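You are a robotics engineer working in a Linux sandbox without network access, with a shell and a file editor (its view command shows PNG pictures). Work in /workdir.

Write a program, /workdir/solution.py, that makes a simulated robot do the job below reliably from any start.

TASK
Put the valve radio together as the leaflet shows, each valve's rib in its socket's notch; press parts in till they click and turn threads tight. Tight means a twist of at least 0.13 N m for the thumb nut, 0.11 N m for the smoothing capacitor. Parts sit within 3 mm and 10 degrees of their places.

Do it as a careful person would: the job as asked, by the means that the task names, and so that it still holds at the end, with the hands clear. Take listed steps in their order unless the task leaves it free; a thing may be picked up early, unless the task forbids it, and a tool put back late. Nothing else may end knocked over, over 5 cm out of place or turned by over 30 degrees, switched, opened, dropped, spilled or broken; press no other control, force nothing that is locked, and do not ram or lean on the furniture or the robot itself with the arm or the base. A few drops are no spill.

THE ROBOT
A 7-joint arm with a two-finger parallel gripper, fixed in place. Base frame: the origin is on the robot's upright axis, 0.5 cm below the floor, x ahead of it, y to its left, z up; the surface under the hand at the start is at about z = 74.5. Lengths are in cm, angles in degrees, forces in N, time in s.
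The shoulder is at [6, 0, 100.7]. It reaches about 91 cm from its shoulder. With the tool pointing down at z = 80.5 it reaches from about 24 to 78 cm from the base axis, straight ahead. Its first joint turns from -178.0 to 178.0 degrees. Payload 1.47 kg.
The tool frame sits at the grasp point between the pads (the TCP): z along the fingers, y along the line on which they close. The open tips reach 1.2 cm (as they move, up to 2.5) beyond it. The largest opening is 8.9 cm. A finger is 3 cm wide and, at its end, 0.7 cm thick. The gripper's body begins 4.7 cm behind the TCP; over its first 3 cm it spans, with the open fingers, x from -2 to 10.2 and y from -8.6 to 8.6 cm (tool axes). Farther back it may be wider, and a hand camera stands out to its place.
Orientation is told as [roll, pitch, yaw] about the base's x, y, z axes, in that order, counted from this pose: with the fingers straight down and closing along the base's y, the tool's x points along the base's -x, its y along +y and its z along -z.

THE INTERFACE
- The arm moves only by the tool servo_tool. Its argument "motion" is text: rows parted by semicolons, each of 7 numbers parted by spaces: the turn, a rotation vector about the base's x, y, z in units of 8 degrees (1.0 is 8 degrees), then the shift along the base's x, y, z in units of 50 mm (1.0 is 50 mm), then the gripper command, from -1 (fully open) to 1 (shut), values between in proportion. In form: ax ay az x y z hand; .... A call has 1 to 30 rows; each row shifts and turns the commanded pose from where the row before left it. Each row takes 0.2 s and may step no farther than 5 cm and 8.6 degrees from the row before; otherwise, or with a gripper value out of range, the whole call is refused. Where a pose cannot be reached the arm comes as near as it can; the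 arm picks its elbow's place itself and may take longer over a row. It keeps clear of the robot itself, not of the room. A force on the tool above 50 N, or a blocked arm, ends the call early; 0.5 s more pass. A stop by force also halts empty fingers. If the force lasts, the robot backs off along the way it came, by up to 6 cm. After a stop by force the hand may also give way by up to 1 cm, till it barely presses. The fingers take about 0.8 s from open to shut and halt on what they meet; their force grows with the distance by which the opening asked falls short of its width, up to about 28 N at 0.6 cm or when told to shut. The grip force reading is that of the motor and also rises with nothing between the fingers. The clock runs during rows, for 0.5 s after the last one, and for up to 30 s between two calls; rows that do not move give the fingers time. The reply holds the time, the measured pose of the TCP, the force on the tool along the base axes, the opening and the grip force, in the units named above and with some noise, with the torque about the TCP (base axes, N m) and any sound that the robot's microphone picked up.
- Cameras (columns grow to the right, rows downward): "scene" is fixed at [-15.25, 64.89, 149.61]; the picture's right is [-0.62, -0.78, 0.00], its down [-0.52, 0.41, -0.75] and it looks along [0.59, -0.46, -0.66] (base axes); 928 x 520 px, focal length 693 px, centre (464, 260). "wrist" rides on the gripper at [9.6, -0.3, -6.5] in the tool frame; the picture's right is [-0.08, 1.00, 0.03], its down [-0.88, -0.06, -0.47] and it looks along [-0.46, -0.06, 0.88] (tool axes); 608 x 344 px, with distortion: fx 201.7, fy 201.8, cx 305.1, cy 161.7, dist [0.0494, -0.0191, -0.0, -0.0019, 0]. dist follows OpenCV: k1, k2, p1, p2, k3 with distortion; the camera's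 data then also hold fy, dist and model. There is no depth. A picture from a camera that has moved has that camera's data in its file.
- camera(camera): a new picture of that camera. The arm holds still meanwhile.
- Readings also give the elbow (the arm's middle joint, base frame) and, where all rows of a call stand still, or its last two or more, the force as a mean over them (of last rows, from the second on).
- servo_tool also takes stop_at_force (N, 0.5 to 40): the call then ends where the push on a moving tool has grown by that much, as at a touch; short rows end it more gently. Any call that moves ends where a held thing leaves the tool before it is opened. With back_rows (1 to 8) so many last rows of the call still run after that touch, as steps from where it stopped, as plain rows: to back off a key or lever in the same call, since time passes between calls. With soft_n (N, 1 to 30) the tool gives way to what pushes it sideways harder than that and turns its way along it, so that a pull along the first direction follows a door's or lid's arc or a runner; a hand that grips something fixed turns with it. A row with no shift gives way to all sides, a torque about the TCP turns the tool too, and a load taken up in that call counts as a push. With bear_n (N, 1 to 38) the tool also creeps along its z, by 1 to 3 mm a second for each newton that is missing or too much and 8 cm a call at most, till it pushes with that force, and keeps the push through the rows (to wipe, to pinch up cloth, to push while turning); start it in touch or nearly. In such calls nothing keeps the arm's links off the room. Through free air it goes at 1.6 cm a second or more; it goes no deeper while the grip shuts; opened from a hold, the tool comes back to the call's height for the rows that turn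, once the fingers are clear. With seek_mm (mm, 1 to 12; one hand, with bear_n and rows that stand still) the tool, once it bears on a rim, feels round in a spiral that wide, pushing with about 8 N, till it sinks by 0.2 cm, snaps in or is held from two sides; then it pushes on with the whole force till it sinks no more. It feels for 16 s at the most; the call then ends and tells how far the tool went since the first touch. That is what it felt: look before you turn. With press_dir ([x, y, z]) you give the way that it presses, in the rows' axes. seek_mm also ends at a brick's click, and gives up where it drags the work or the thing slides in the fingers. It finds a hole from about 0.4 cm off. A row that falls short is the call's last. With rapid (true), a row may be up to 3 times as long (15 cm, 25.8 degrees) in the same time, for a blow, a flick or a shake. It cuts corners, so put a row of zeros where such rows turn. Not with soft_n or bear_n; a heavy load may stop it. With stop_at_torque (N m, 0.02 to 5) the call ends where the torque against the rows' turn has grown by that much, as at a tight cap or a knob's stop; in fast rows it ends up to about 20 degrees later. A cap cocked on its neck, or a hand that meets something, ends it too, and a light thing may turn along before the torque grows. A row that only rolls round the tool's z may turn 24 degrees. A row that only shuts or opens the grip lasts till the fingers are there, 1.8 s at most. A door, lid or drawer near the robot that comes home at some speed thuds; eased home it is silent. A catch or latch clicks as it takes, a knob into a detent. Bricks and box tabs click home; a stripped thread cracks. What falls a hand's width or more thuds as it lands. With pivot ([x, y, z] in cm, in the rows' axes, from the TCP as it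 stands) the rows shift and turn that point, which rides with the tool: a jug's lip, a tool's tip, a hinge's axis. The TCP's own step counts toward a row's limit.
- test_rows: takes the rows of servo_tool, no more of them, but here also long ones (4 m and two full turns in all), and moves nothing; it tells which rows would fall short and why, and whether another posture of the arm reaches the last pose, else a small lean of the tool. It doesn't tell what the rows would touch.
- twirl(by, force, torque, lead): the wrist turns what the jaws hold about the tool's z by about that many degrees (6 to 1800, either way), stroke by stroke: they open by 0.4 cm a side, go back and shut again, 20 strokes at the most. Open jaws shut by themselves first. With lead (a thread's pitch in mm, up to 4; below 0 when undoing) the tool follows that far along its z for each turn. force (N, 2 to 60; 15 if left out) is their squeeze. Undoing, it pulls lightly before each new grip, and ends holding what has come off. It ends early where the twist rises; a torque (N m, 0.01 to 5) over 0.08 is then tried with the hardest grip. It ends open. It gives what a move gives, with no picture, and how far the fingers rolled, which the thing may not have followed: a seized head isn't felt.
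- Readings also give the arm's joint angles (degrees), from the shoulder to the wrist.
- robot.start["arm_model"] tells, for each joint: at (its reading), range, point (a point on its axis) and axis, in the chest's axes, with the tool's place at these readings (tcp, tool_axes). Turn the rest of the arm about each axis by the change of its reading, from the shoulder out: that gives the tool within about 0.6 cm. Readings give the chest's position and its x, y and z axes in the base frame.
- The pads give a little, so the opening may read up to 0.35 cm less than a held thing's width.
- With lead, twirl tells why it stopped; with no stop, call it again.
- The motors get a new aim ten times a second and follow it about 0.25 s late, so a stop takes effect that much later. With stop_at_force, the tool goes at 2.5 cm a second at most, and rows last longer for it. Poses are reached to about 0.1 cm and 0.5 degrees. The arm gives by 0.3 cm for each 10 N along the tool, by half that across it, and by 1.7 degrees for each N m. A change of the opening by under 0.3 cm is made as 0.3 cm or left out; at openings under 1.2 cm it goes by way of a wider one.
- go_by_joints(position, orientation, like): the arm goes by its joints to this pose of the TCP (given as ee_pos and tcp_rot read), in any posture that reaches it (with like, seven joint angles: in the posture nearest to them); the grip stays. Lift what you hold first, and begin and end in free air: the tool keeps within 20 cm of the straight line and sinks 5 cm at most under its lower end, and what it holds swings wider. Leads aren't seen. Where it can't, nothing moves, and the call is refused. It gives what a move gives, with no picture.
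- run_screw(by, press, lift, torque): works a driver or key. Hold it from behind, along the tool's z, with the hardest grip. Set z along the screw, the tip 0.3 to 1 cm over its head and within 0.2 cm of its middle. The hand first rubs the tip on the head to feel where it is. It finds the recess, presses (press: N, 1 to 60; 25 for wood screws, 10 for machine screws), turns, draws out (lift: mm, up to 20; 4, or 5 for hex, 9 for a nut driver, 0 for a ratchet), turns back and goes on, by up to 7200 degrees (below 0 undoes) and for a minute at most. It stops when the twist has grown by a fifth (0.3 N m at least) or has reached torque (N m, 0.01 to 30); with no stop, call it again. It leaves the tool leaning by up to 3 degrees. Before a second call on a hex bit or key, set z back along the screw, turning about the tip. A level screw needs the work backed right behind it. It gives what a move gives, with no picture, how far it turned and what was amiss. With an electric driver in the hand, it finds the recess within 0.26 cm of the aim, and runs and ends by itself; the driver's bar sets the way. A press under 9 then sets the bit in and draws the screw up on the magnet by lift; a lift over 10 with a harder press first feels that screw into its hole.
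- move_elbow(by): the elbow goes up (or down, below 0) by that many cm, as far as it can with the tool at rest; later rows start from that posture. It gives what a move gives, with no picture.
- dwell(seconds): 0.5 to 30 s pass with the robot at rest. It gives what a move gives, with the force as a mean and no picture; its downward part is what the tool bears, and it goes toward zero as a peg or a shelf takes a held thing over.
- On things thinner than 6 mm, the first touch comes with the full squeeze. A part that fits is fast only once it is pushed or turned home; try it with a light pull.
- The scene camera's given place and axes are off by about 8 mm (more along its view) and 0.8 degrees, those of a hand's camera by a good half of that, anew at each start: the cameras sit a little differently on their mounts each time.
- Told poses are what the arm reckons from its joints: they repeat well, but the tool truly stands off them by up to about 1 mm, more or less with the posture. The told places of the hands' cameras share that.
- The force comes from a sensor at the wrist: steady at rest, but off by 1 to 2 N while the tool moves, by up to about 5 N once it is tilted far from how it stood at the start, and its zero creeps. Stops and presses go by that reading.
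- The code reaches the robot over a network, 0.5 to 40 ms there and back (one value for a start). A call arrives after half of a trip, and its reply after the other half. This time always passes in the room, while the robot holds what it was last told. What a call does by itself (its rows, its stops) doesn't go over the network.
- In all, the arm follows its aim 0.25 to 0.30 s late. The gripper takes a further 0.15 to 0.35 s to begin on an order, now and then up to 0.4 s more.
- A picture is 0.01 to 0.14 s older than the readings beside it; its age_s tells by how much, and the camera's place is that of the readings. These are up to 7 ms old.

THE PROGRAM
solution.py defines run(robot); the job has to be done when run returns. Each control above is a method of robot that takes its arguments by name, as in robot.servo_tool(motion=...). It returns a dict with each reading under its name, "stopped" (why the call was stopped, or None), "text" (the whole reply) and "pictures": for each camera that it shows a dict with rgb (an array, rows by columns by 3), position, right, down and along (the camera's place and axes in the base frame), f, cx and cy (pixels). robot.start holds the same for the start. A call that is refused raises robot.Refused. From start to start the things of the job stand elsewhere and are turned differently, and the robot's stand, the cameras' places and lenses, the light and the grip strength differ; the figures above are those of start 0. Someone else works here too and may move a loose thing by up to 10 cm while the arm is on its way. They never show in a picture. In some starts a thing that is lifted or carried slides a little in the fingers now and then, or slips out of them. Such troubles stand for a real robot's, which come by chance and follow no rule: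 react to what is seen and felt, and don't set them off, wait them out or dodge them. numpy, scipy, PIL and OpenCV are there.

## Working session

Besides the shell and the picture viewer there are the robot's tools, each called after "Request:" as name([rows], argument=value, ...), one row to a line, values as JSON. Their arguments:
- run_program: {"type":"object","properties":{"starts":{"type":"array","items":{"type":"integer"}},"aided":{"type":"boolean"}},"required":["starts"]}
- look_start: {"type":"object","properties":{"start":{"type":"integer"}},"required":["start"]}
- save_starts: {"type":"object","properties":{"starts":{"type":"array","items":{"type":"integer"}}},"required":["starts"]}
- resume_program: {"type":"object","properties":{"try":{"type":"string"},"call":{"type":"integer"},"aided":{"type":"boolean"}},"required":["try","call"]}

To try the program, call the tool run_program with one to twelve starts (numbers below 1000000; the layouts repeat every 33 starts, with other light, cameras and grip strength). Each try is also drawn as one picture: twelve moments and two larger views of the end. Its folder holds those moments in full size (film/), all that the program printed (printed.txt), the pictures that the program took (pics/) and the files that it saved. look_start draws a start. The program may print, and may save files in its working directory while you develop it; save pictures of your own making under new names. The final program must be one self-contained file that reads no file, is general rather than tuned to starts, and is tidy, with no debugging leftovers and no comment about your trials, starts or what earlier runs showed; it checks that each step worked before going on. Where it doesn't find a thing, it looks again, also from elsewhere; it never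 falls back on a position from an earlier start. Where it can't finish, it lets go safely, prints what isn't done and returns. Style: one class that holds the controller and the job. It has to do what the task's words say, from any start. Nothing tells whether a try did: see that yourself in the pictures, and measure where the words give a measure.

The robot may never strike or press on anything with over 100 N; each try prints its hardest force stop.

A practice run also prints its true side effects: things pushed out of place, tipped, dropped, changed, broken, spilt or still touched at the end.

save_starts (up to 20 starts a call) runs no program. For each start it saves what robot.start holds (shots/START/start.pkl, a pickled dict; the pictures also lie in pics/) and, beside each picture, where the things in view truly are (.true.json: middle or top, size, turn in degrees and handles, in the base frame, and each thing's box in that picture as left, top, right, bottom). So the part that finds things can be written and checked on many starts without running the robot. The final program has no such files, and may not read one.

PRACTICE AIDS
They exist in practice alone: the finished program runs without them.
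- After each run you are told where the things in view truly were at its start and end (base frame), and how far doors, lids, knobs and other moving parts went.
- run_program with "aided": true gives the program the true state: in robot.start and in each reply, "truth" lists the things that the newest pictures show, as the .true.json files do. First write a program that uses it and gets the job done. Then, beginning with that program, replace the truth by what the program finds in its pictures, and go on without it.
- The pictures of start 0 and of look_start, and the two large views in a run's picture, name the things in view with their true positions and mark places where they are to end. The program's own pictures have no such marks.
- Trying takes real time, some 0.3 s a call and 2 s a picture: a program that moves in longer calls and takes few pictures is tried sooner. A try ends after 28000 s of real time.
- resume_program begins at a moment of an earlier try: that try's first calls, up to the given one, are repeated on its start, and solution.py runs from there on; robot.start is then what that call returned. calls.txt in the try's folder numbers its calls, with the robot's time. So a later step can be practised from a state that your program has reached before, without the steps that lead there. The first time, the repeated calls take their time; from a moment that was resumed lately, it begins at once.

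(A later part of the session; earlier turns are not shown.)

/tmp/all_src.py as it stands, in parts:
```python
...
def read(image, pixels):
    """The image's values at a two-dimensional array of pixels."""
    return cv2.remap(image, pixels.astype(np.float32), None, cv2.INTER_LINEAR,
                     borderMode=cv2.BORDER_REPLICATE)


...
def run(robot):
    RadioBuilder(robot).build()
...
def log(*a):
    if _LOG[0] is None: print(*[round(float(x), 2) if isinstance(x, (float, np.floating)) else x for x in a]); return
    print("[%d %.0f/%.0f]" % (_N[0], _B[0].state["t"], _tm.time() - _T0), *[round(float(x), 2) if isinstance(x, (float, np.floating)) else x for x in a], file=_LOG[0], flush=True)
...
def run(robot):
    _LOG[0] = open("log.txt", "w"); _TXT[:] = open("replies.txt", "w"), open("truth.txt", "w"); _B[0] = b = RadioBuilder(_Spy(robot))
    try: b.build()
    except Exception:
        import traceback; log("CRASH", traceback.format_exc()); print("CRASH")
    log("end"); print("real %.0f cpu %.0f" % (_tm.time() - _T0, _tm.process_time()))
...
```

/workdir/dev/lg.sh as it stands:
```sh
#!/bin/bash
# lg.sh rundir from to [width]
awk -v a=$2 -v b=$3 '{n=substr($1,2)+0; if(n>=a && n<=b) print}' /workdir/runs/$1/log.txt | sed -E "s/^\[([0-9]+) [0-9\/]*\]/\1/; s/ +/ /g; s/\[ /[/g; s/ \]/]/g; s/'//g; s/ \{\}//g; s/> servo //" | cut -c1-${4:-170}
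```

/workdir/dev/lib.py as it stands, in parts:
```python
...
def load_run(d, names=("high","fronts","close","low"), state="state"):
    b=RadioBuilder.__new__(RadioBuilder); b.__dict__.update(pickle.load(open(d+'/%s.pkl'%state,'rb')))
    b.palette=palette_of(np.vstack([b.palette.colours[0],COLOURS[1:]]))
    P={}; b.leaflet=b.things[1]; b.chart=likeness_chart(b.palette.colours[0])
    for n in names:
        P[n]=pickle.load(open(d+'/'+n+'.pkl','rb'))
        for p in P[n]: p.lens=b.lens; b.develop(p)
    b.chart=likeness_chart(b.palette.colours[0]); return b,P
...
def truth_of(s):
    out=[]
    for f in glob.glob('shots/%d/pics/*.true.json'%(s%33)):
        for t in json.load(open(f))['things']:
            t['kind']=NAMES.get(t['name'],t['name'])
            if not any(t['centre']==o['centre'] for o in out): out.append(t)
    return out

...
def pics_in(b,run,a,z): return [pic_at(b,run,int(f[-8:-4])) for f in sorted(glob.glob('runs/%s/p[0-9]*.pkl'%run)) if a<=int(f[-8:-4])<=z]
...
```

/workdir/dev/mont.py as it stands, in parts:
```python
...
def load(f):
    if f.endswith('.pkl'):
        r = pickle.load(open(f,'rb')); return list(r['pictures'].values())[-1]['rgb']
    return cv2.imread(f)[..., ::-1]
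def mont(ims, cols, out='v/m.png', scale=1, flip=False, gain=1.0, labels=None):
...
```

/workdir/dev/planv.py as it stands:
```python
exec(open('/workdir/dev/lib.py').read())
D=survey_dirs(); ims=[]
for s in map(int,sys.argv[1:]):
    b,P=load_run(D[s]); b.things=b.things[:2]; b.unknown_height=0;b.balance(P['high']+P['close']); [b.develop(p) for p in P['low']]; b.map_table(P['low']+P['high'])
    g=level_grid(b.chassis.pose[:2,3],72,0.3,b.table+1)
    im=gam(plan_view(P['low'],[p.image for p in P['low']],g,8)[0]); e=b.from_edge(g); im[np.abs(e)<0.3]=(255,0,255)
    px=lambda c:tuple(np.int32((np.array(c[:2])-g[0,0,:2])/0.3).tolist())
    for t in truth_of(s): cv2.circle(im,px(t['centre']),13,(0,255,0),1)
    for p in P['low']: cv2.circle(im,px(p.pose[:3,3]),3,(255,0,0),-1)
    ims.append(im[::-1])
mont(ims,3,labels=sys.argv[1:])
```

View /workdir/v/m.png

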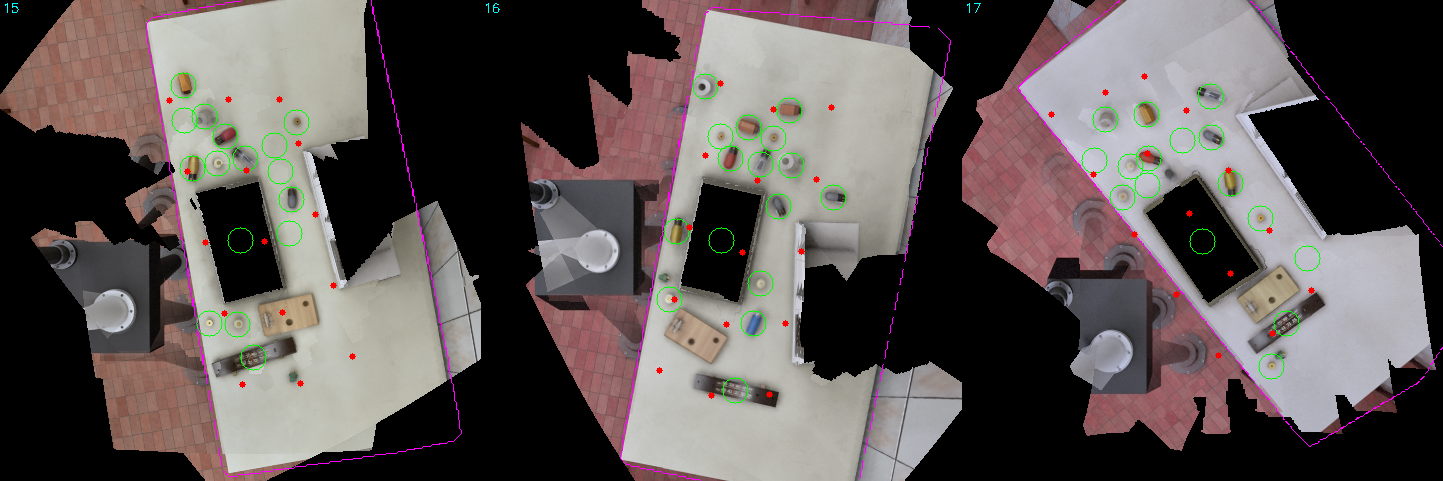

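View /workdir/v/m2.png

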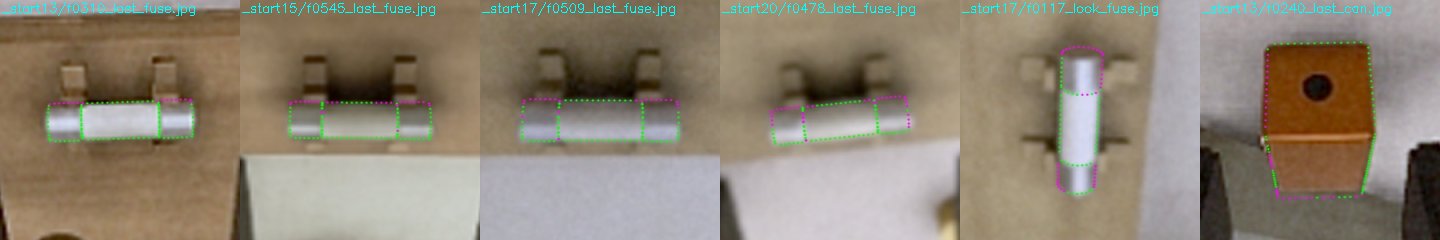

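```bash
cd /workdir && cat > /tmp/a.py <<'E'
exec(open('/workdir/dev/lib.py').read())
import collections
S=collections.defaultdict(list)
for s in range(33):
    T=truth_of(s); ch=[t for t in T if t['kind']=='chassis']
    if not ch: continue
    k=max(ch[0]['size'])/36
    for t in T:
        if 'size' in t: S[t['kind']].append(np.array(t['size'])/k)
for k,v in S.items(): print(k,len(v),np.mean(v,0),np.std(v,0))
print([t for t in truth_of(15) if t['kind'] in('can','chassis')])
E
python3 /tmp/a.py; dev/lg.sh 012_start15 0 117 120 | grep -v stock; ls runs/012_start15/p00*.pkl | tr '\n' ' ' | sed 's/runs.012_start15.//g'
```

```text
chassis 33 [36.  20.   9.4] [0.   0.03 0.03]
shield 66 [3.77 3.77 6.6 ] [0.03 0.03 0.03]
dial 33 [25.99  4.8   0.51] [0.03 0.03 0.02]
grey 66 [2.66 2.85 5.81] [0.03 0.03 0.03]
red 33 [3.   3.03 6.8 ] [0.03 0.03 0.03]
gold 33 [3.3 3.3 7.6] [0.03 0.03 0.03]
clear 33 [3.6 3.6 8.6] [0.03 0.03 0.03]
can 66 [3.   3.   6.05] [0.03 0.03 0.02]
knob 66 [2.79 2.79 1.9 ] [0.03 0.03 0.03]
nut 66 [1.84 1.84 1.19] [0.03 0.03 0.03]
capacitor 33 [2.79 2.79 6.7 ] [0.03 0.03 0.03]
[{'name': 'radio chassis', 'centre': [44.4, 21.3, 78.7], 'size': [34.9, 19.4, 9.1], 'yaw': -76.0, 'tilt': 0, 'foot_top_z': [74.1, 83.2], 'box': [193, 185, 320, 247], 'kind': 'chassis'}, {'name': 'square coil can', 'centre': [27.5, 68.0, 75.6], 'size': [2.9, 2.9, 5.9], 'yaw': -77.0, 'tilt': 90, 'foot_top_z': [74.1, 77.0], 'box': [416, 171, 451, 189], 'kind': 'can'}, {'name': 'square coil can', 'centre': [27.8, 57.3, 75.6], 'size': [2.9, 2.9, 5.9], 'yaw': 87.0, 'tilt': 90, 'foot_top_z': [74.1, 77.0], 'box': [373, 173, 402, 189], 'kind': 'can'}]
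14 chassis 0.8 [44.45 21.44 74.5] -76.0
14 calibrate 0.85 [-0.18 -0.24 -0.61 0.26 -0.01 -0.09 0.15 -0.01 -0.37 -0.07 -0.21] [1.18 0.94 2.4 1.26 0.03 1.12 1.02 1
41 calibrate 0.84 [0.1 0.09 0.21 0.07 0. -0.07 0.15 -0.4 -0.44 0.05 -0.25] [0.04 0.03 0.17 0.29 0.01 0.1 0.13 0.18 0.18 
41 leaflet 1.14 [0. 24. 0. 1.]
82 look red [(0.78, 0.82, 85), (0.53, 0.08, 0)] [39.91 52.48 75.42] 
88 look clear [(0.58, 0.76, 82), (0.25, 0.17, 0)] [45.78 46.01 75.71] 
94 look knob [(0.49, 0.68, 0)] [37.54 44.39 75.03] 
102 look nut [(0.32, 0.4, 0)] [35.09 -3.47 74.67] 
109 look fuse [(0.37, 0.33, 90), (0.37, 0.33, 90)] [52.49 -2.4 76.45] 
117 look can [(0.8, 0.82, 90), (0.59, 0.41, 82)] [27.84 57.32 75.54] 
117 missing [gold, shield, can]
p0004.pkl p0009.pkl p0014.pkl p0019.pkl p0022.pkl p0026.pkl p0029.pkl p0032.pkl p0035.pkl p0038.pkl p0041.pkl p0044.pkl p0047.pkl p0050.pkl p0053.pkl p0056.pkl p0059.pkl p0062.pkl p0065.pkl p0068.pkl p0071.pkl p0074.pkl p0079.pkl p0082.pkl p0085.pkl p0088.pkl p0091.pkl p0094.pkl p0099.pkl 
```

```bash
cd /workdir && rm -f v/m.png && cat > /tmp/a.py <<'E'
exec(open('/workdir/dev/lib.py').read())
for run,a,z in(('012_start15',44,74),('012_start17',0,0)):
    b,P=load_run('runs/'+run)
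    if not z:
        ns=[int(f[-8:-4]) for f in sorted(glob.glob('runs/%s/p[0-9]*.pkl'%run))]; L=open('runs/%s/log.txt'%run).read().split('\n')
        a=[int(l[1:].split()[0]) for l in L if 'leaflet' in l][0]+1; z=[int(l[1:].split()[0]) for l in L if 'stock' in l][0]; print(a,z)
    low=pics_in(b,run,a,z)
    pickle.dump([Record(rgb=p.rgb,told=p.told,hand=p.hand) for p in low],open('runs/%s/low.pkl'%run,'wb'))
    if run.endswith('15'): mont([p.rgb for p in low],4,'v/m2.png',scale=0.55)
E
python3 /tmp/a.py; python3 dev/planv.py 15 17; python3 -c "
import sys; sys.path.insert(0,'dev')
from mont import *
mont([load('v/m.png'),load('v/m2.png')],1)"
```

```text
41 78
```

View /workdir/v/m.png

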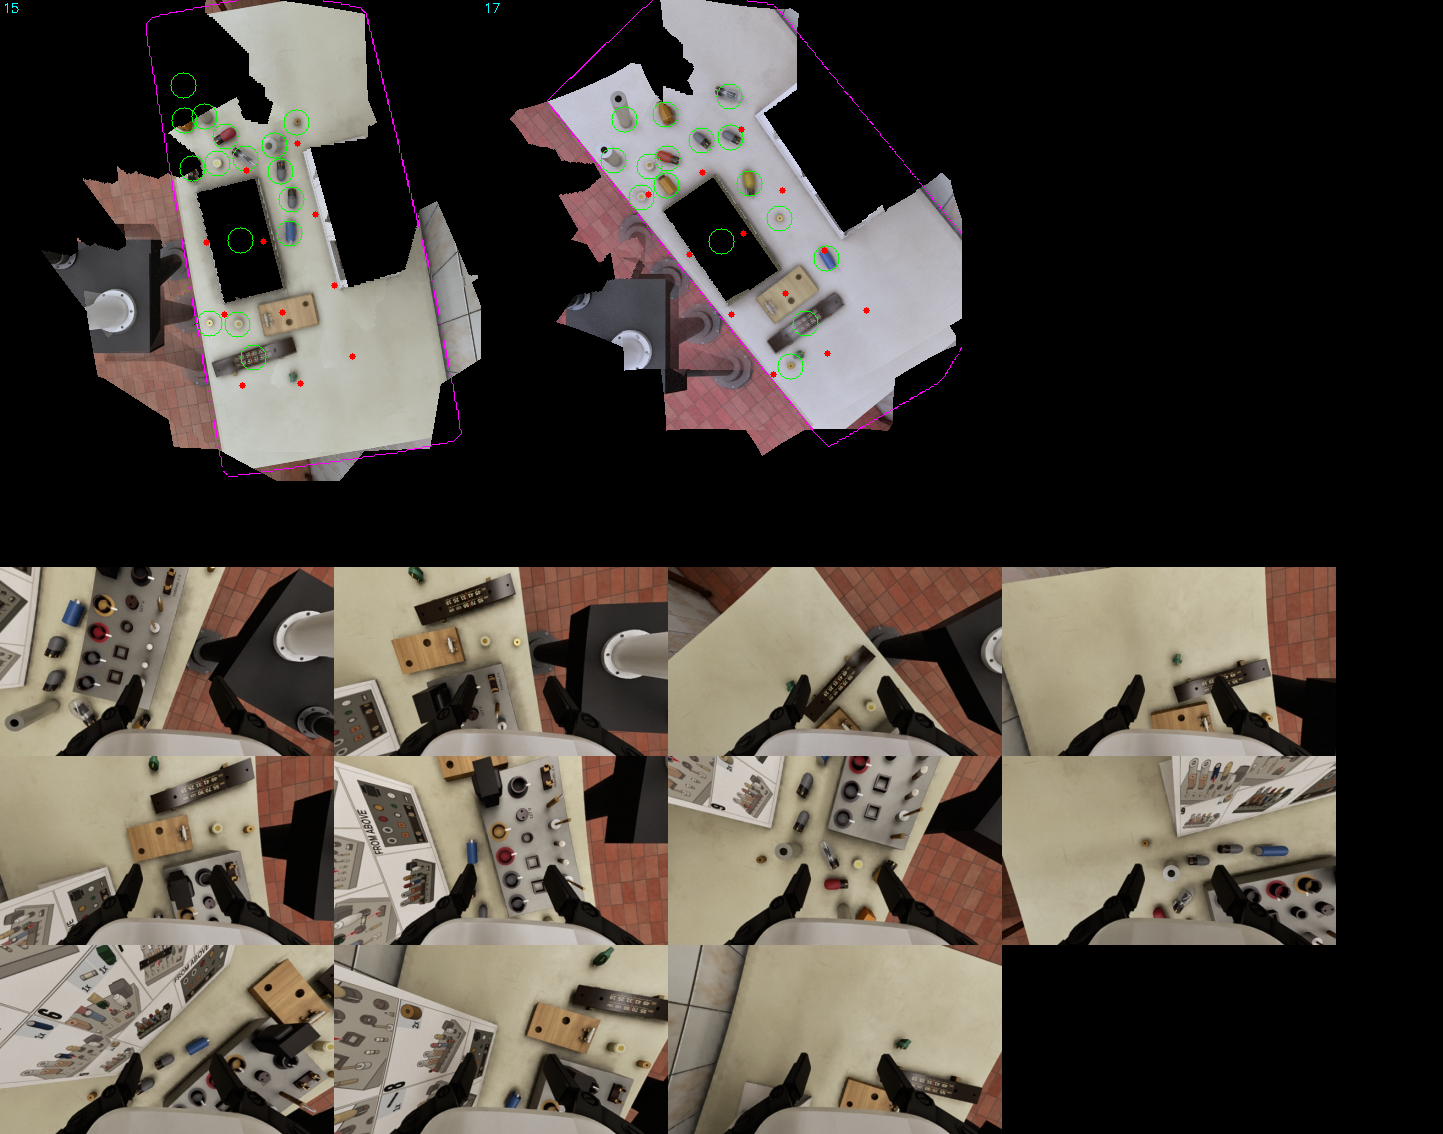

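```bash
cd /workdir && for s in 13 14 16 17 20; do echo == $s; dev/lg.sh 012_start$s 0 9999 200 | grep -E "in hand|LEFT|after seek|top at|DONE" | sed -E 's/^[0-9]+ (LEFT|after|top|DONE)/\1/' | tr '\n' ' ' | sed -E 's/ ([0-9]+ in hand)/\n\1/g; s/in hand //g; s/DONE [a-z]+//g' | cut -c1-150; echo; done
```

```text
== 13
191 0.58 [0.13 -0. -0.03] [0.02 1.22 -0.] LEFT shield -0.07 of 5.75 top at 0.01  False
283 0.51 [0.01 0. 0.09] [-0.02 0.48 -0.] LEFT capacitor 0.8 of 0.91  True
317 0.09 [-0.26 0. -0.27] [-0. -1.46 0.] LEFT fuse 0.48 of 0.5 top at 0.49  True
381 0.6 [-0.02 0. -0.03] [-0. -0.28 0.] LEFT plug 0.25 of 0.84  True
411 0.82 [0.02 -0.01 0.02] [0.01 0.01 -0.05] LEFT dial 0.01 of 1.88  False
443 0.52 [-0. -0. 0.01] [0. -0.54 0.] LEFT nut 0.45 of 0.89  True
482 0.83 [-0.08 0. 0.04] [0. -2.42 -0.] LEFT knob 0.18 of 1.19 top at 0.15  True 

== 14
220 0.78 [0.16 -0.01 -0.] [0.02 0.49 -0.] LEFT shield 0.06 of 5.43 top at -0.04  False 

== 16
189 0.67 [0.11 -0. 0.02] [0. 1.47 -0.] LEFT shield 0.01 of 5.67 top at -0.03  False 

== 17
262 0.54 [0.14 -0.01 -0.02] [0. 1.37 0.] LEFT shield -0.05 of 5.64 top at -0.0  False
360 0.34 [-0.09 0. -0.01] [-0.01 -0.68 0.01] LEFT can 0.56 of 0.8 after seek [-0.11 -0.32 0.13] top at 0.32  True
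421 0.37 [-0.02 -0. 0.08] [-0.01 0.29 0.] LEFT capacitor 0.56 of 0.89  True
583 0.05 [-0. -0. 0.] [0. -0.01 -0.] LEFT plug 0.25 of 0.83  True
612 0.67 [0.06 -0.01 -0.02] [0.01 -0.06 -0.1] LEFT dial -0.06 of 1.85  False
642 0.47 [-0.01 0. 0.03] [-0. -0.43 -0.] LEFT nut 0.42 of 0.87  True
682 0.72 [-0.01 0. 0.04] [-0. -2.06 0.] LEFT knob 1.11 of 1.17 after seek [-0.03 -0.01 0.2] top at 0.12  True 

== 20
161 0.34 [0.1 -0. -0.02] [0.01 0.8 0.] LEFT grey 0.15 of 1.17  True
241 0.49 [0.14 -0. 0.03] [0. 1.1 -0.] LEFT shield 0.09 of 5.85 top at 0.02  False
304 0.63 [-0.19 -0. 0.04] [0.01 -1.59 -0.] LEFT can 0.11 of 0.83 top at 0.28  False
441 0.49 [-0.1 0. 0.04] [0.01 -0.7 0.] LEFT capacitor 0.7 of 0.93  True
559 0.6 [0.05 0. -0.] [-0. 0.33 0.] LEFT plug 0.32 of 0.86  True
587 0.62 [-0. 0. 0.04] [-0. -0.1 -0.03] LEFT dial -0.03 of 1.92  False
619 0.31 [-0.01 -0. 0.] [-0. 0.09 -0.] LEFT nut 0.84 of 0.91  True
663 0.79 [0.06 -0. 0.04] [0. 0.43 0.] LEFT knob 1.2 of 1.21 after seek [-0.11 0.03 0.23] top at 0.15  True 
```

```bash
cd /workdir && rm -f v/m.png; python3 -c "
import sys; sys.path.insert(0,'dev')
from mont import *; import glob
f=sorted(glob.glob('runs/012_start13/f*_hand_*.jpg'))+sorted(glob.glob('runs/012_start17/f*_hand_*.jpg'))
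mont([load(x) for x in f],6,'v/m.png',scale=0.8,labels=[x[14:] for x in f])"
```

```text
(no output)
```

View /workdir/v/m.png

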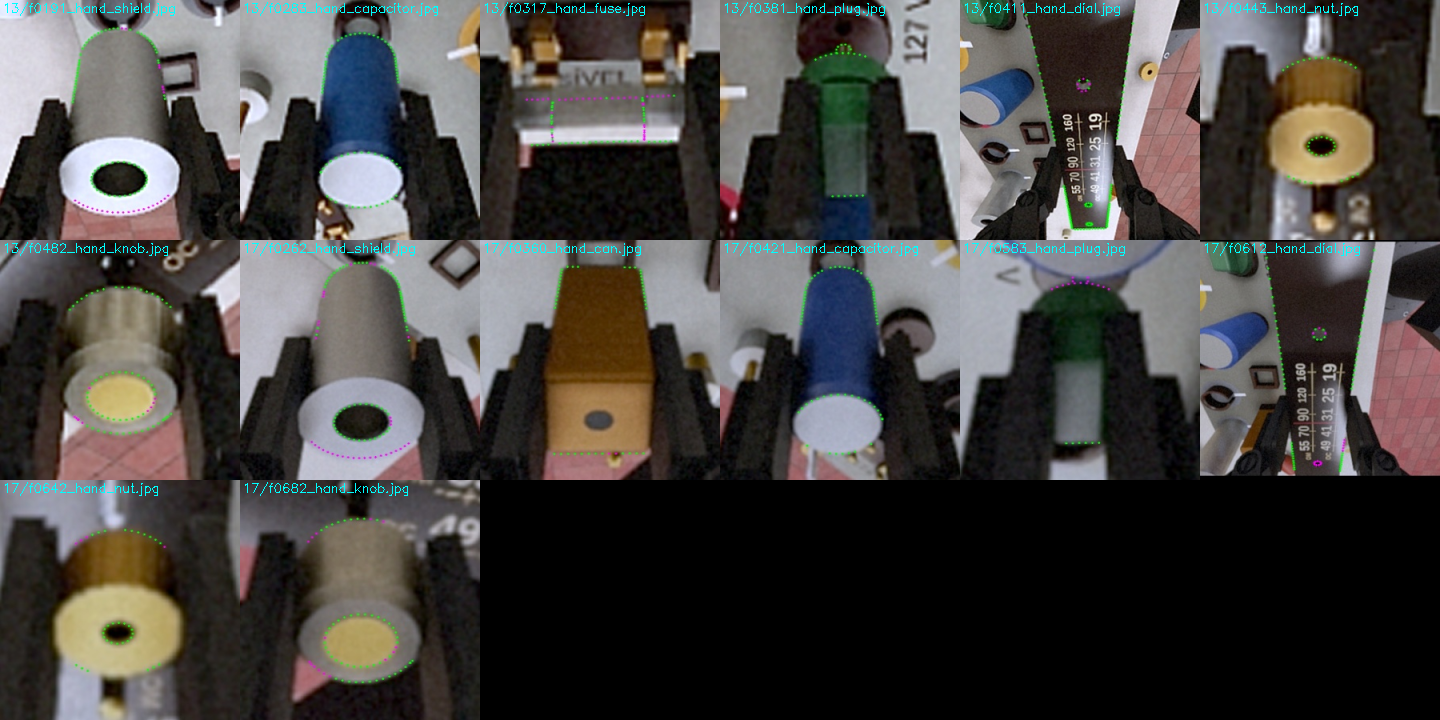

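```bash
cd /workdir && grep -l "blocked" runs/012_start*/log.txt; grep -h -B3 -A3 "blocked" runs/012_start*/log.txt | sed -E "s/^\[([0-9]+) [0-9\/]*\]/\1/; s/ +/ /g; s/'//g" | cut -c1-230 | head -24; grep -h -A16 "twirl" runs/012_start13/replies.txt | sed -n 1,17p | cut -c1-260; ls v | head -40
```

```text
runs/012_start20/log.txt
624 after turn [-0.02 0.06 0.45] 49.8
625 > servo {bear_n: 5, stop_at_torque: 0.15} z 84.97 F [-0.3 2. 6.2] T [0.13 0.11 0.01] open 1.86 {}
625 after turn [-0.01 0.06 0.44] 92.5
626 > servo {bear_n: 5, stop_at_torque: 0.15} z 84.97 F [ 0.2 -0.3 2.4] T [ 0.08 0.05 -0.02] open 1.86 {stopped: "stopped in row 1: the arm was blocked (arm near the robots body); the commanded pose is now the measured one", stops
626 after turn [-0. 0.06 0.44] 92.6
627 > twirl {by: 360, force: 20, torque: 0.18, lead: 2} z 85.00 F [ 0.4 -0.4 1.6] T [ 0.05 0.05 -0.01] open 2.93 {stops so far: 1, fingers rolled: 360.0, strokes: 4}
627 after twirl [-0.01 0.06 0.47] -50.7
291 twirl {'by': 360, 'force': 20, 'torque': 0.16, 'lead': 2} 
 t: 441.4
ee_pos: [42.68, 9.88, 86.08]
tcp_rot: [-0.5, -0.1, 53.5]
force: [0.2, -0.1, 0.1]
mean force: [0.26, 0.11, -0.01]
torque: [0.02, 0.02, 0.01]
opening: 4.11
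grasp_force: 0.1
joint angles: [-1.9, -8.3, 17.1, 144.9, 3.2, 42.7, 139.2]
elbow: [6.79, 1.51, 130.4]
chest position: [0.0, -0.01, 100.7]
chest axes: [[1.0, 0.0, 0.0], [0.0, 1.0, 0.0], [0.0, 0.0, 1.0]]
fingers rolled: 360.0
strokes: 3
293 twirl {'by': 360, 'force': 20, 'torque': 0.16, 'lead': 2} 
 t: 470.7
m.png
m2.png
```

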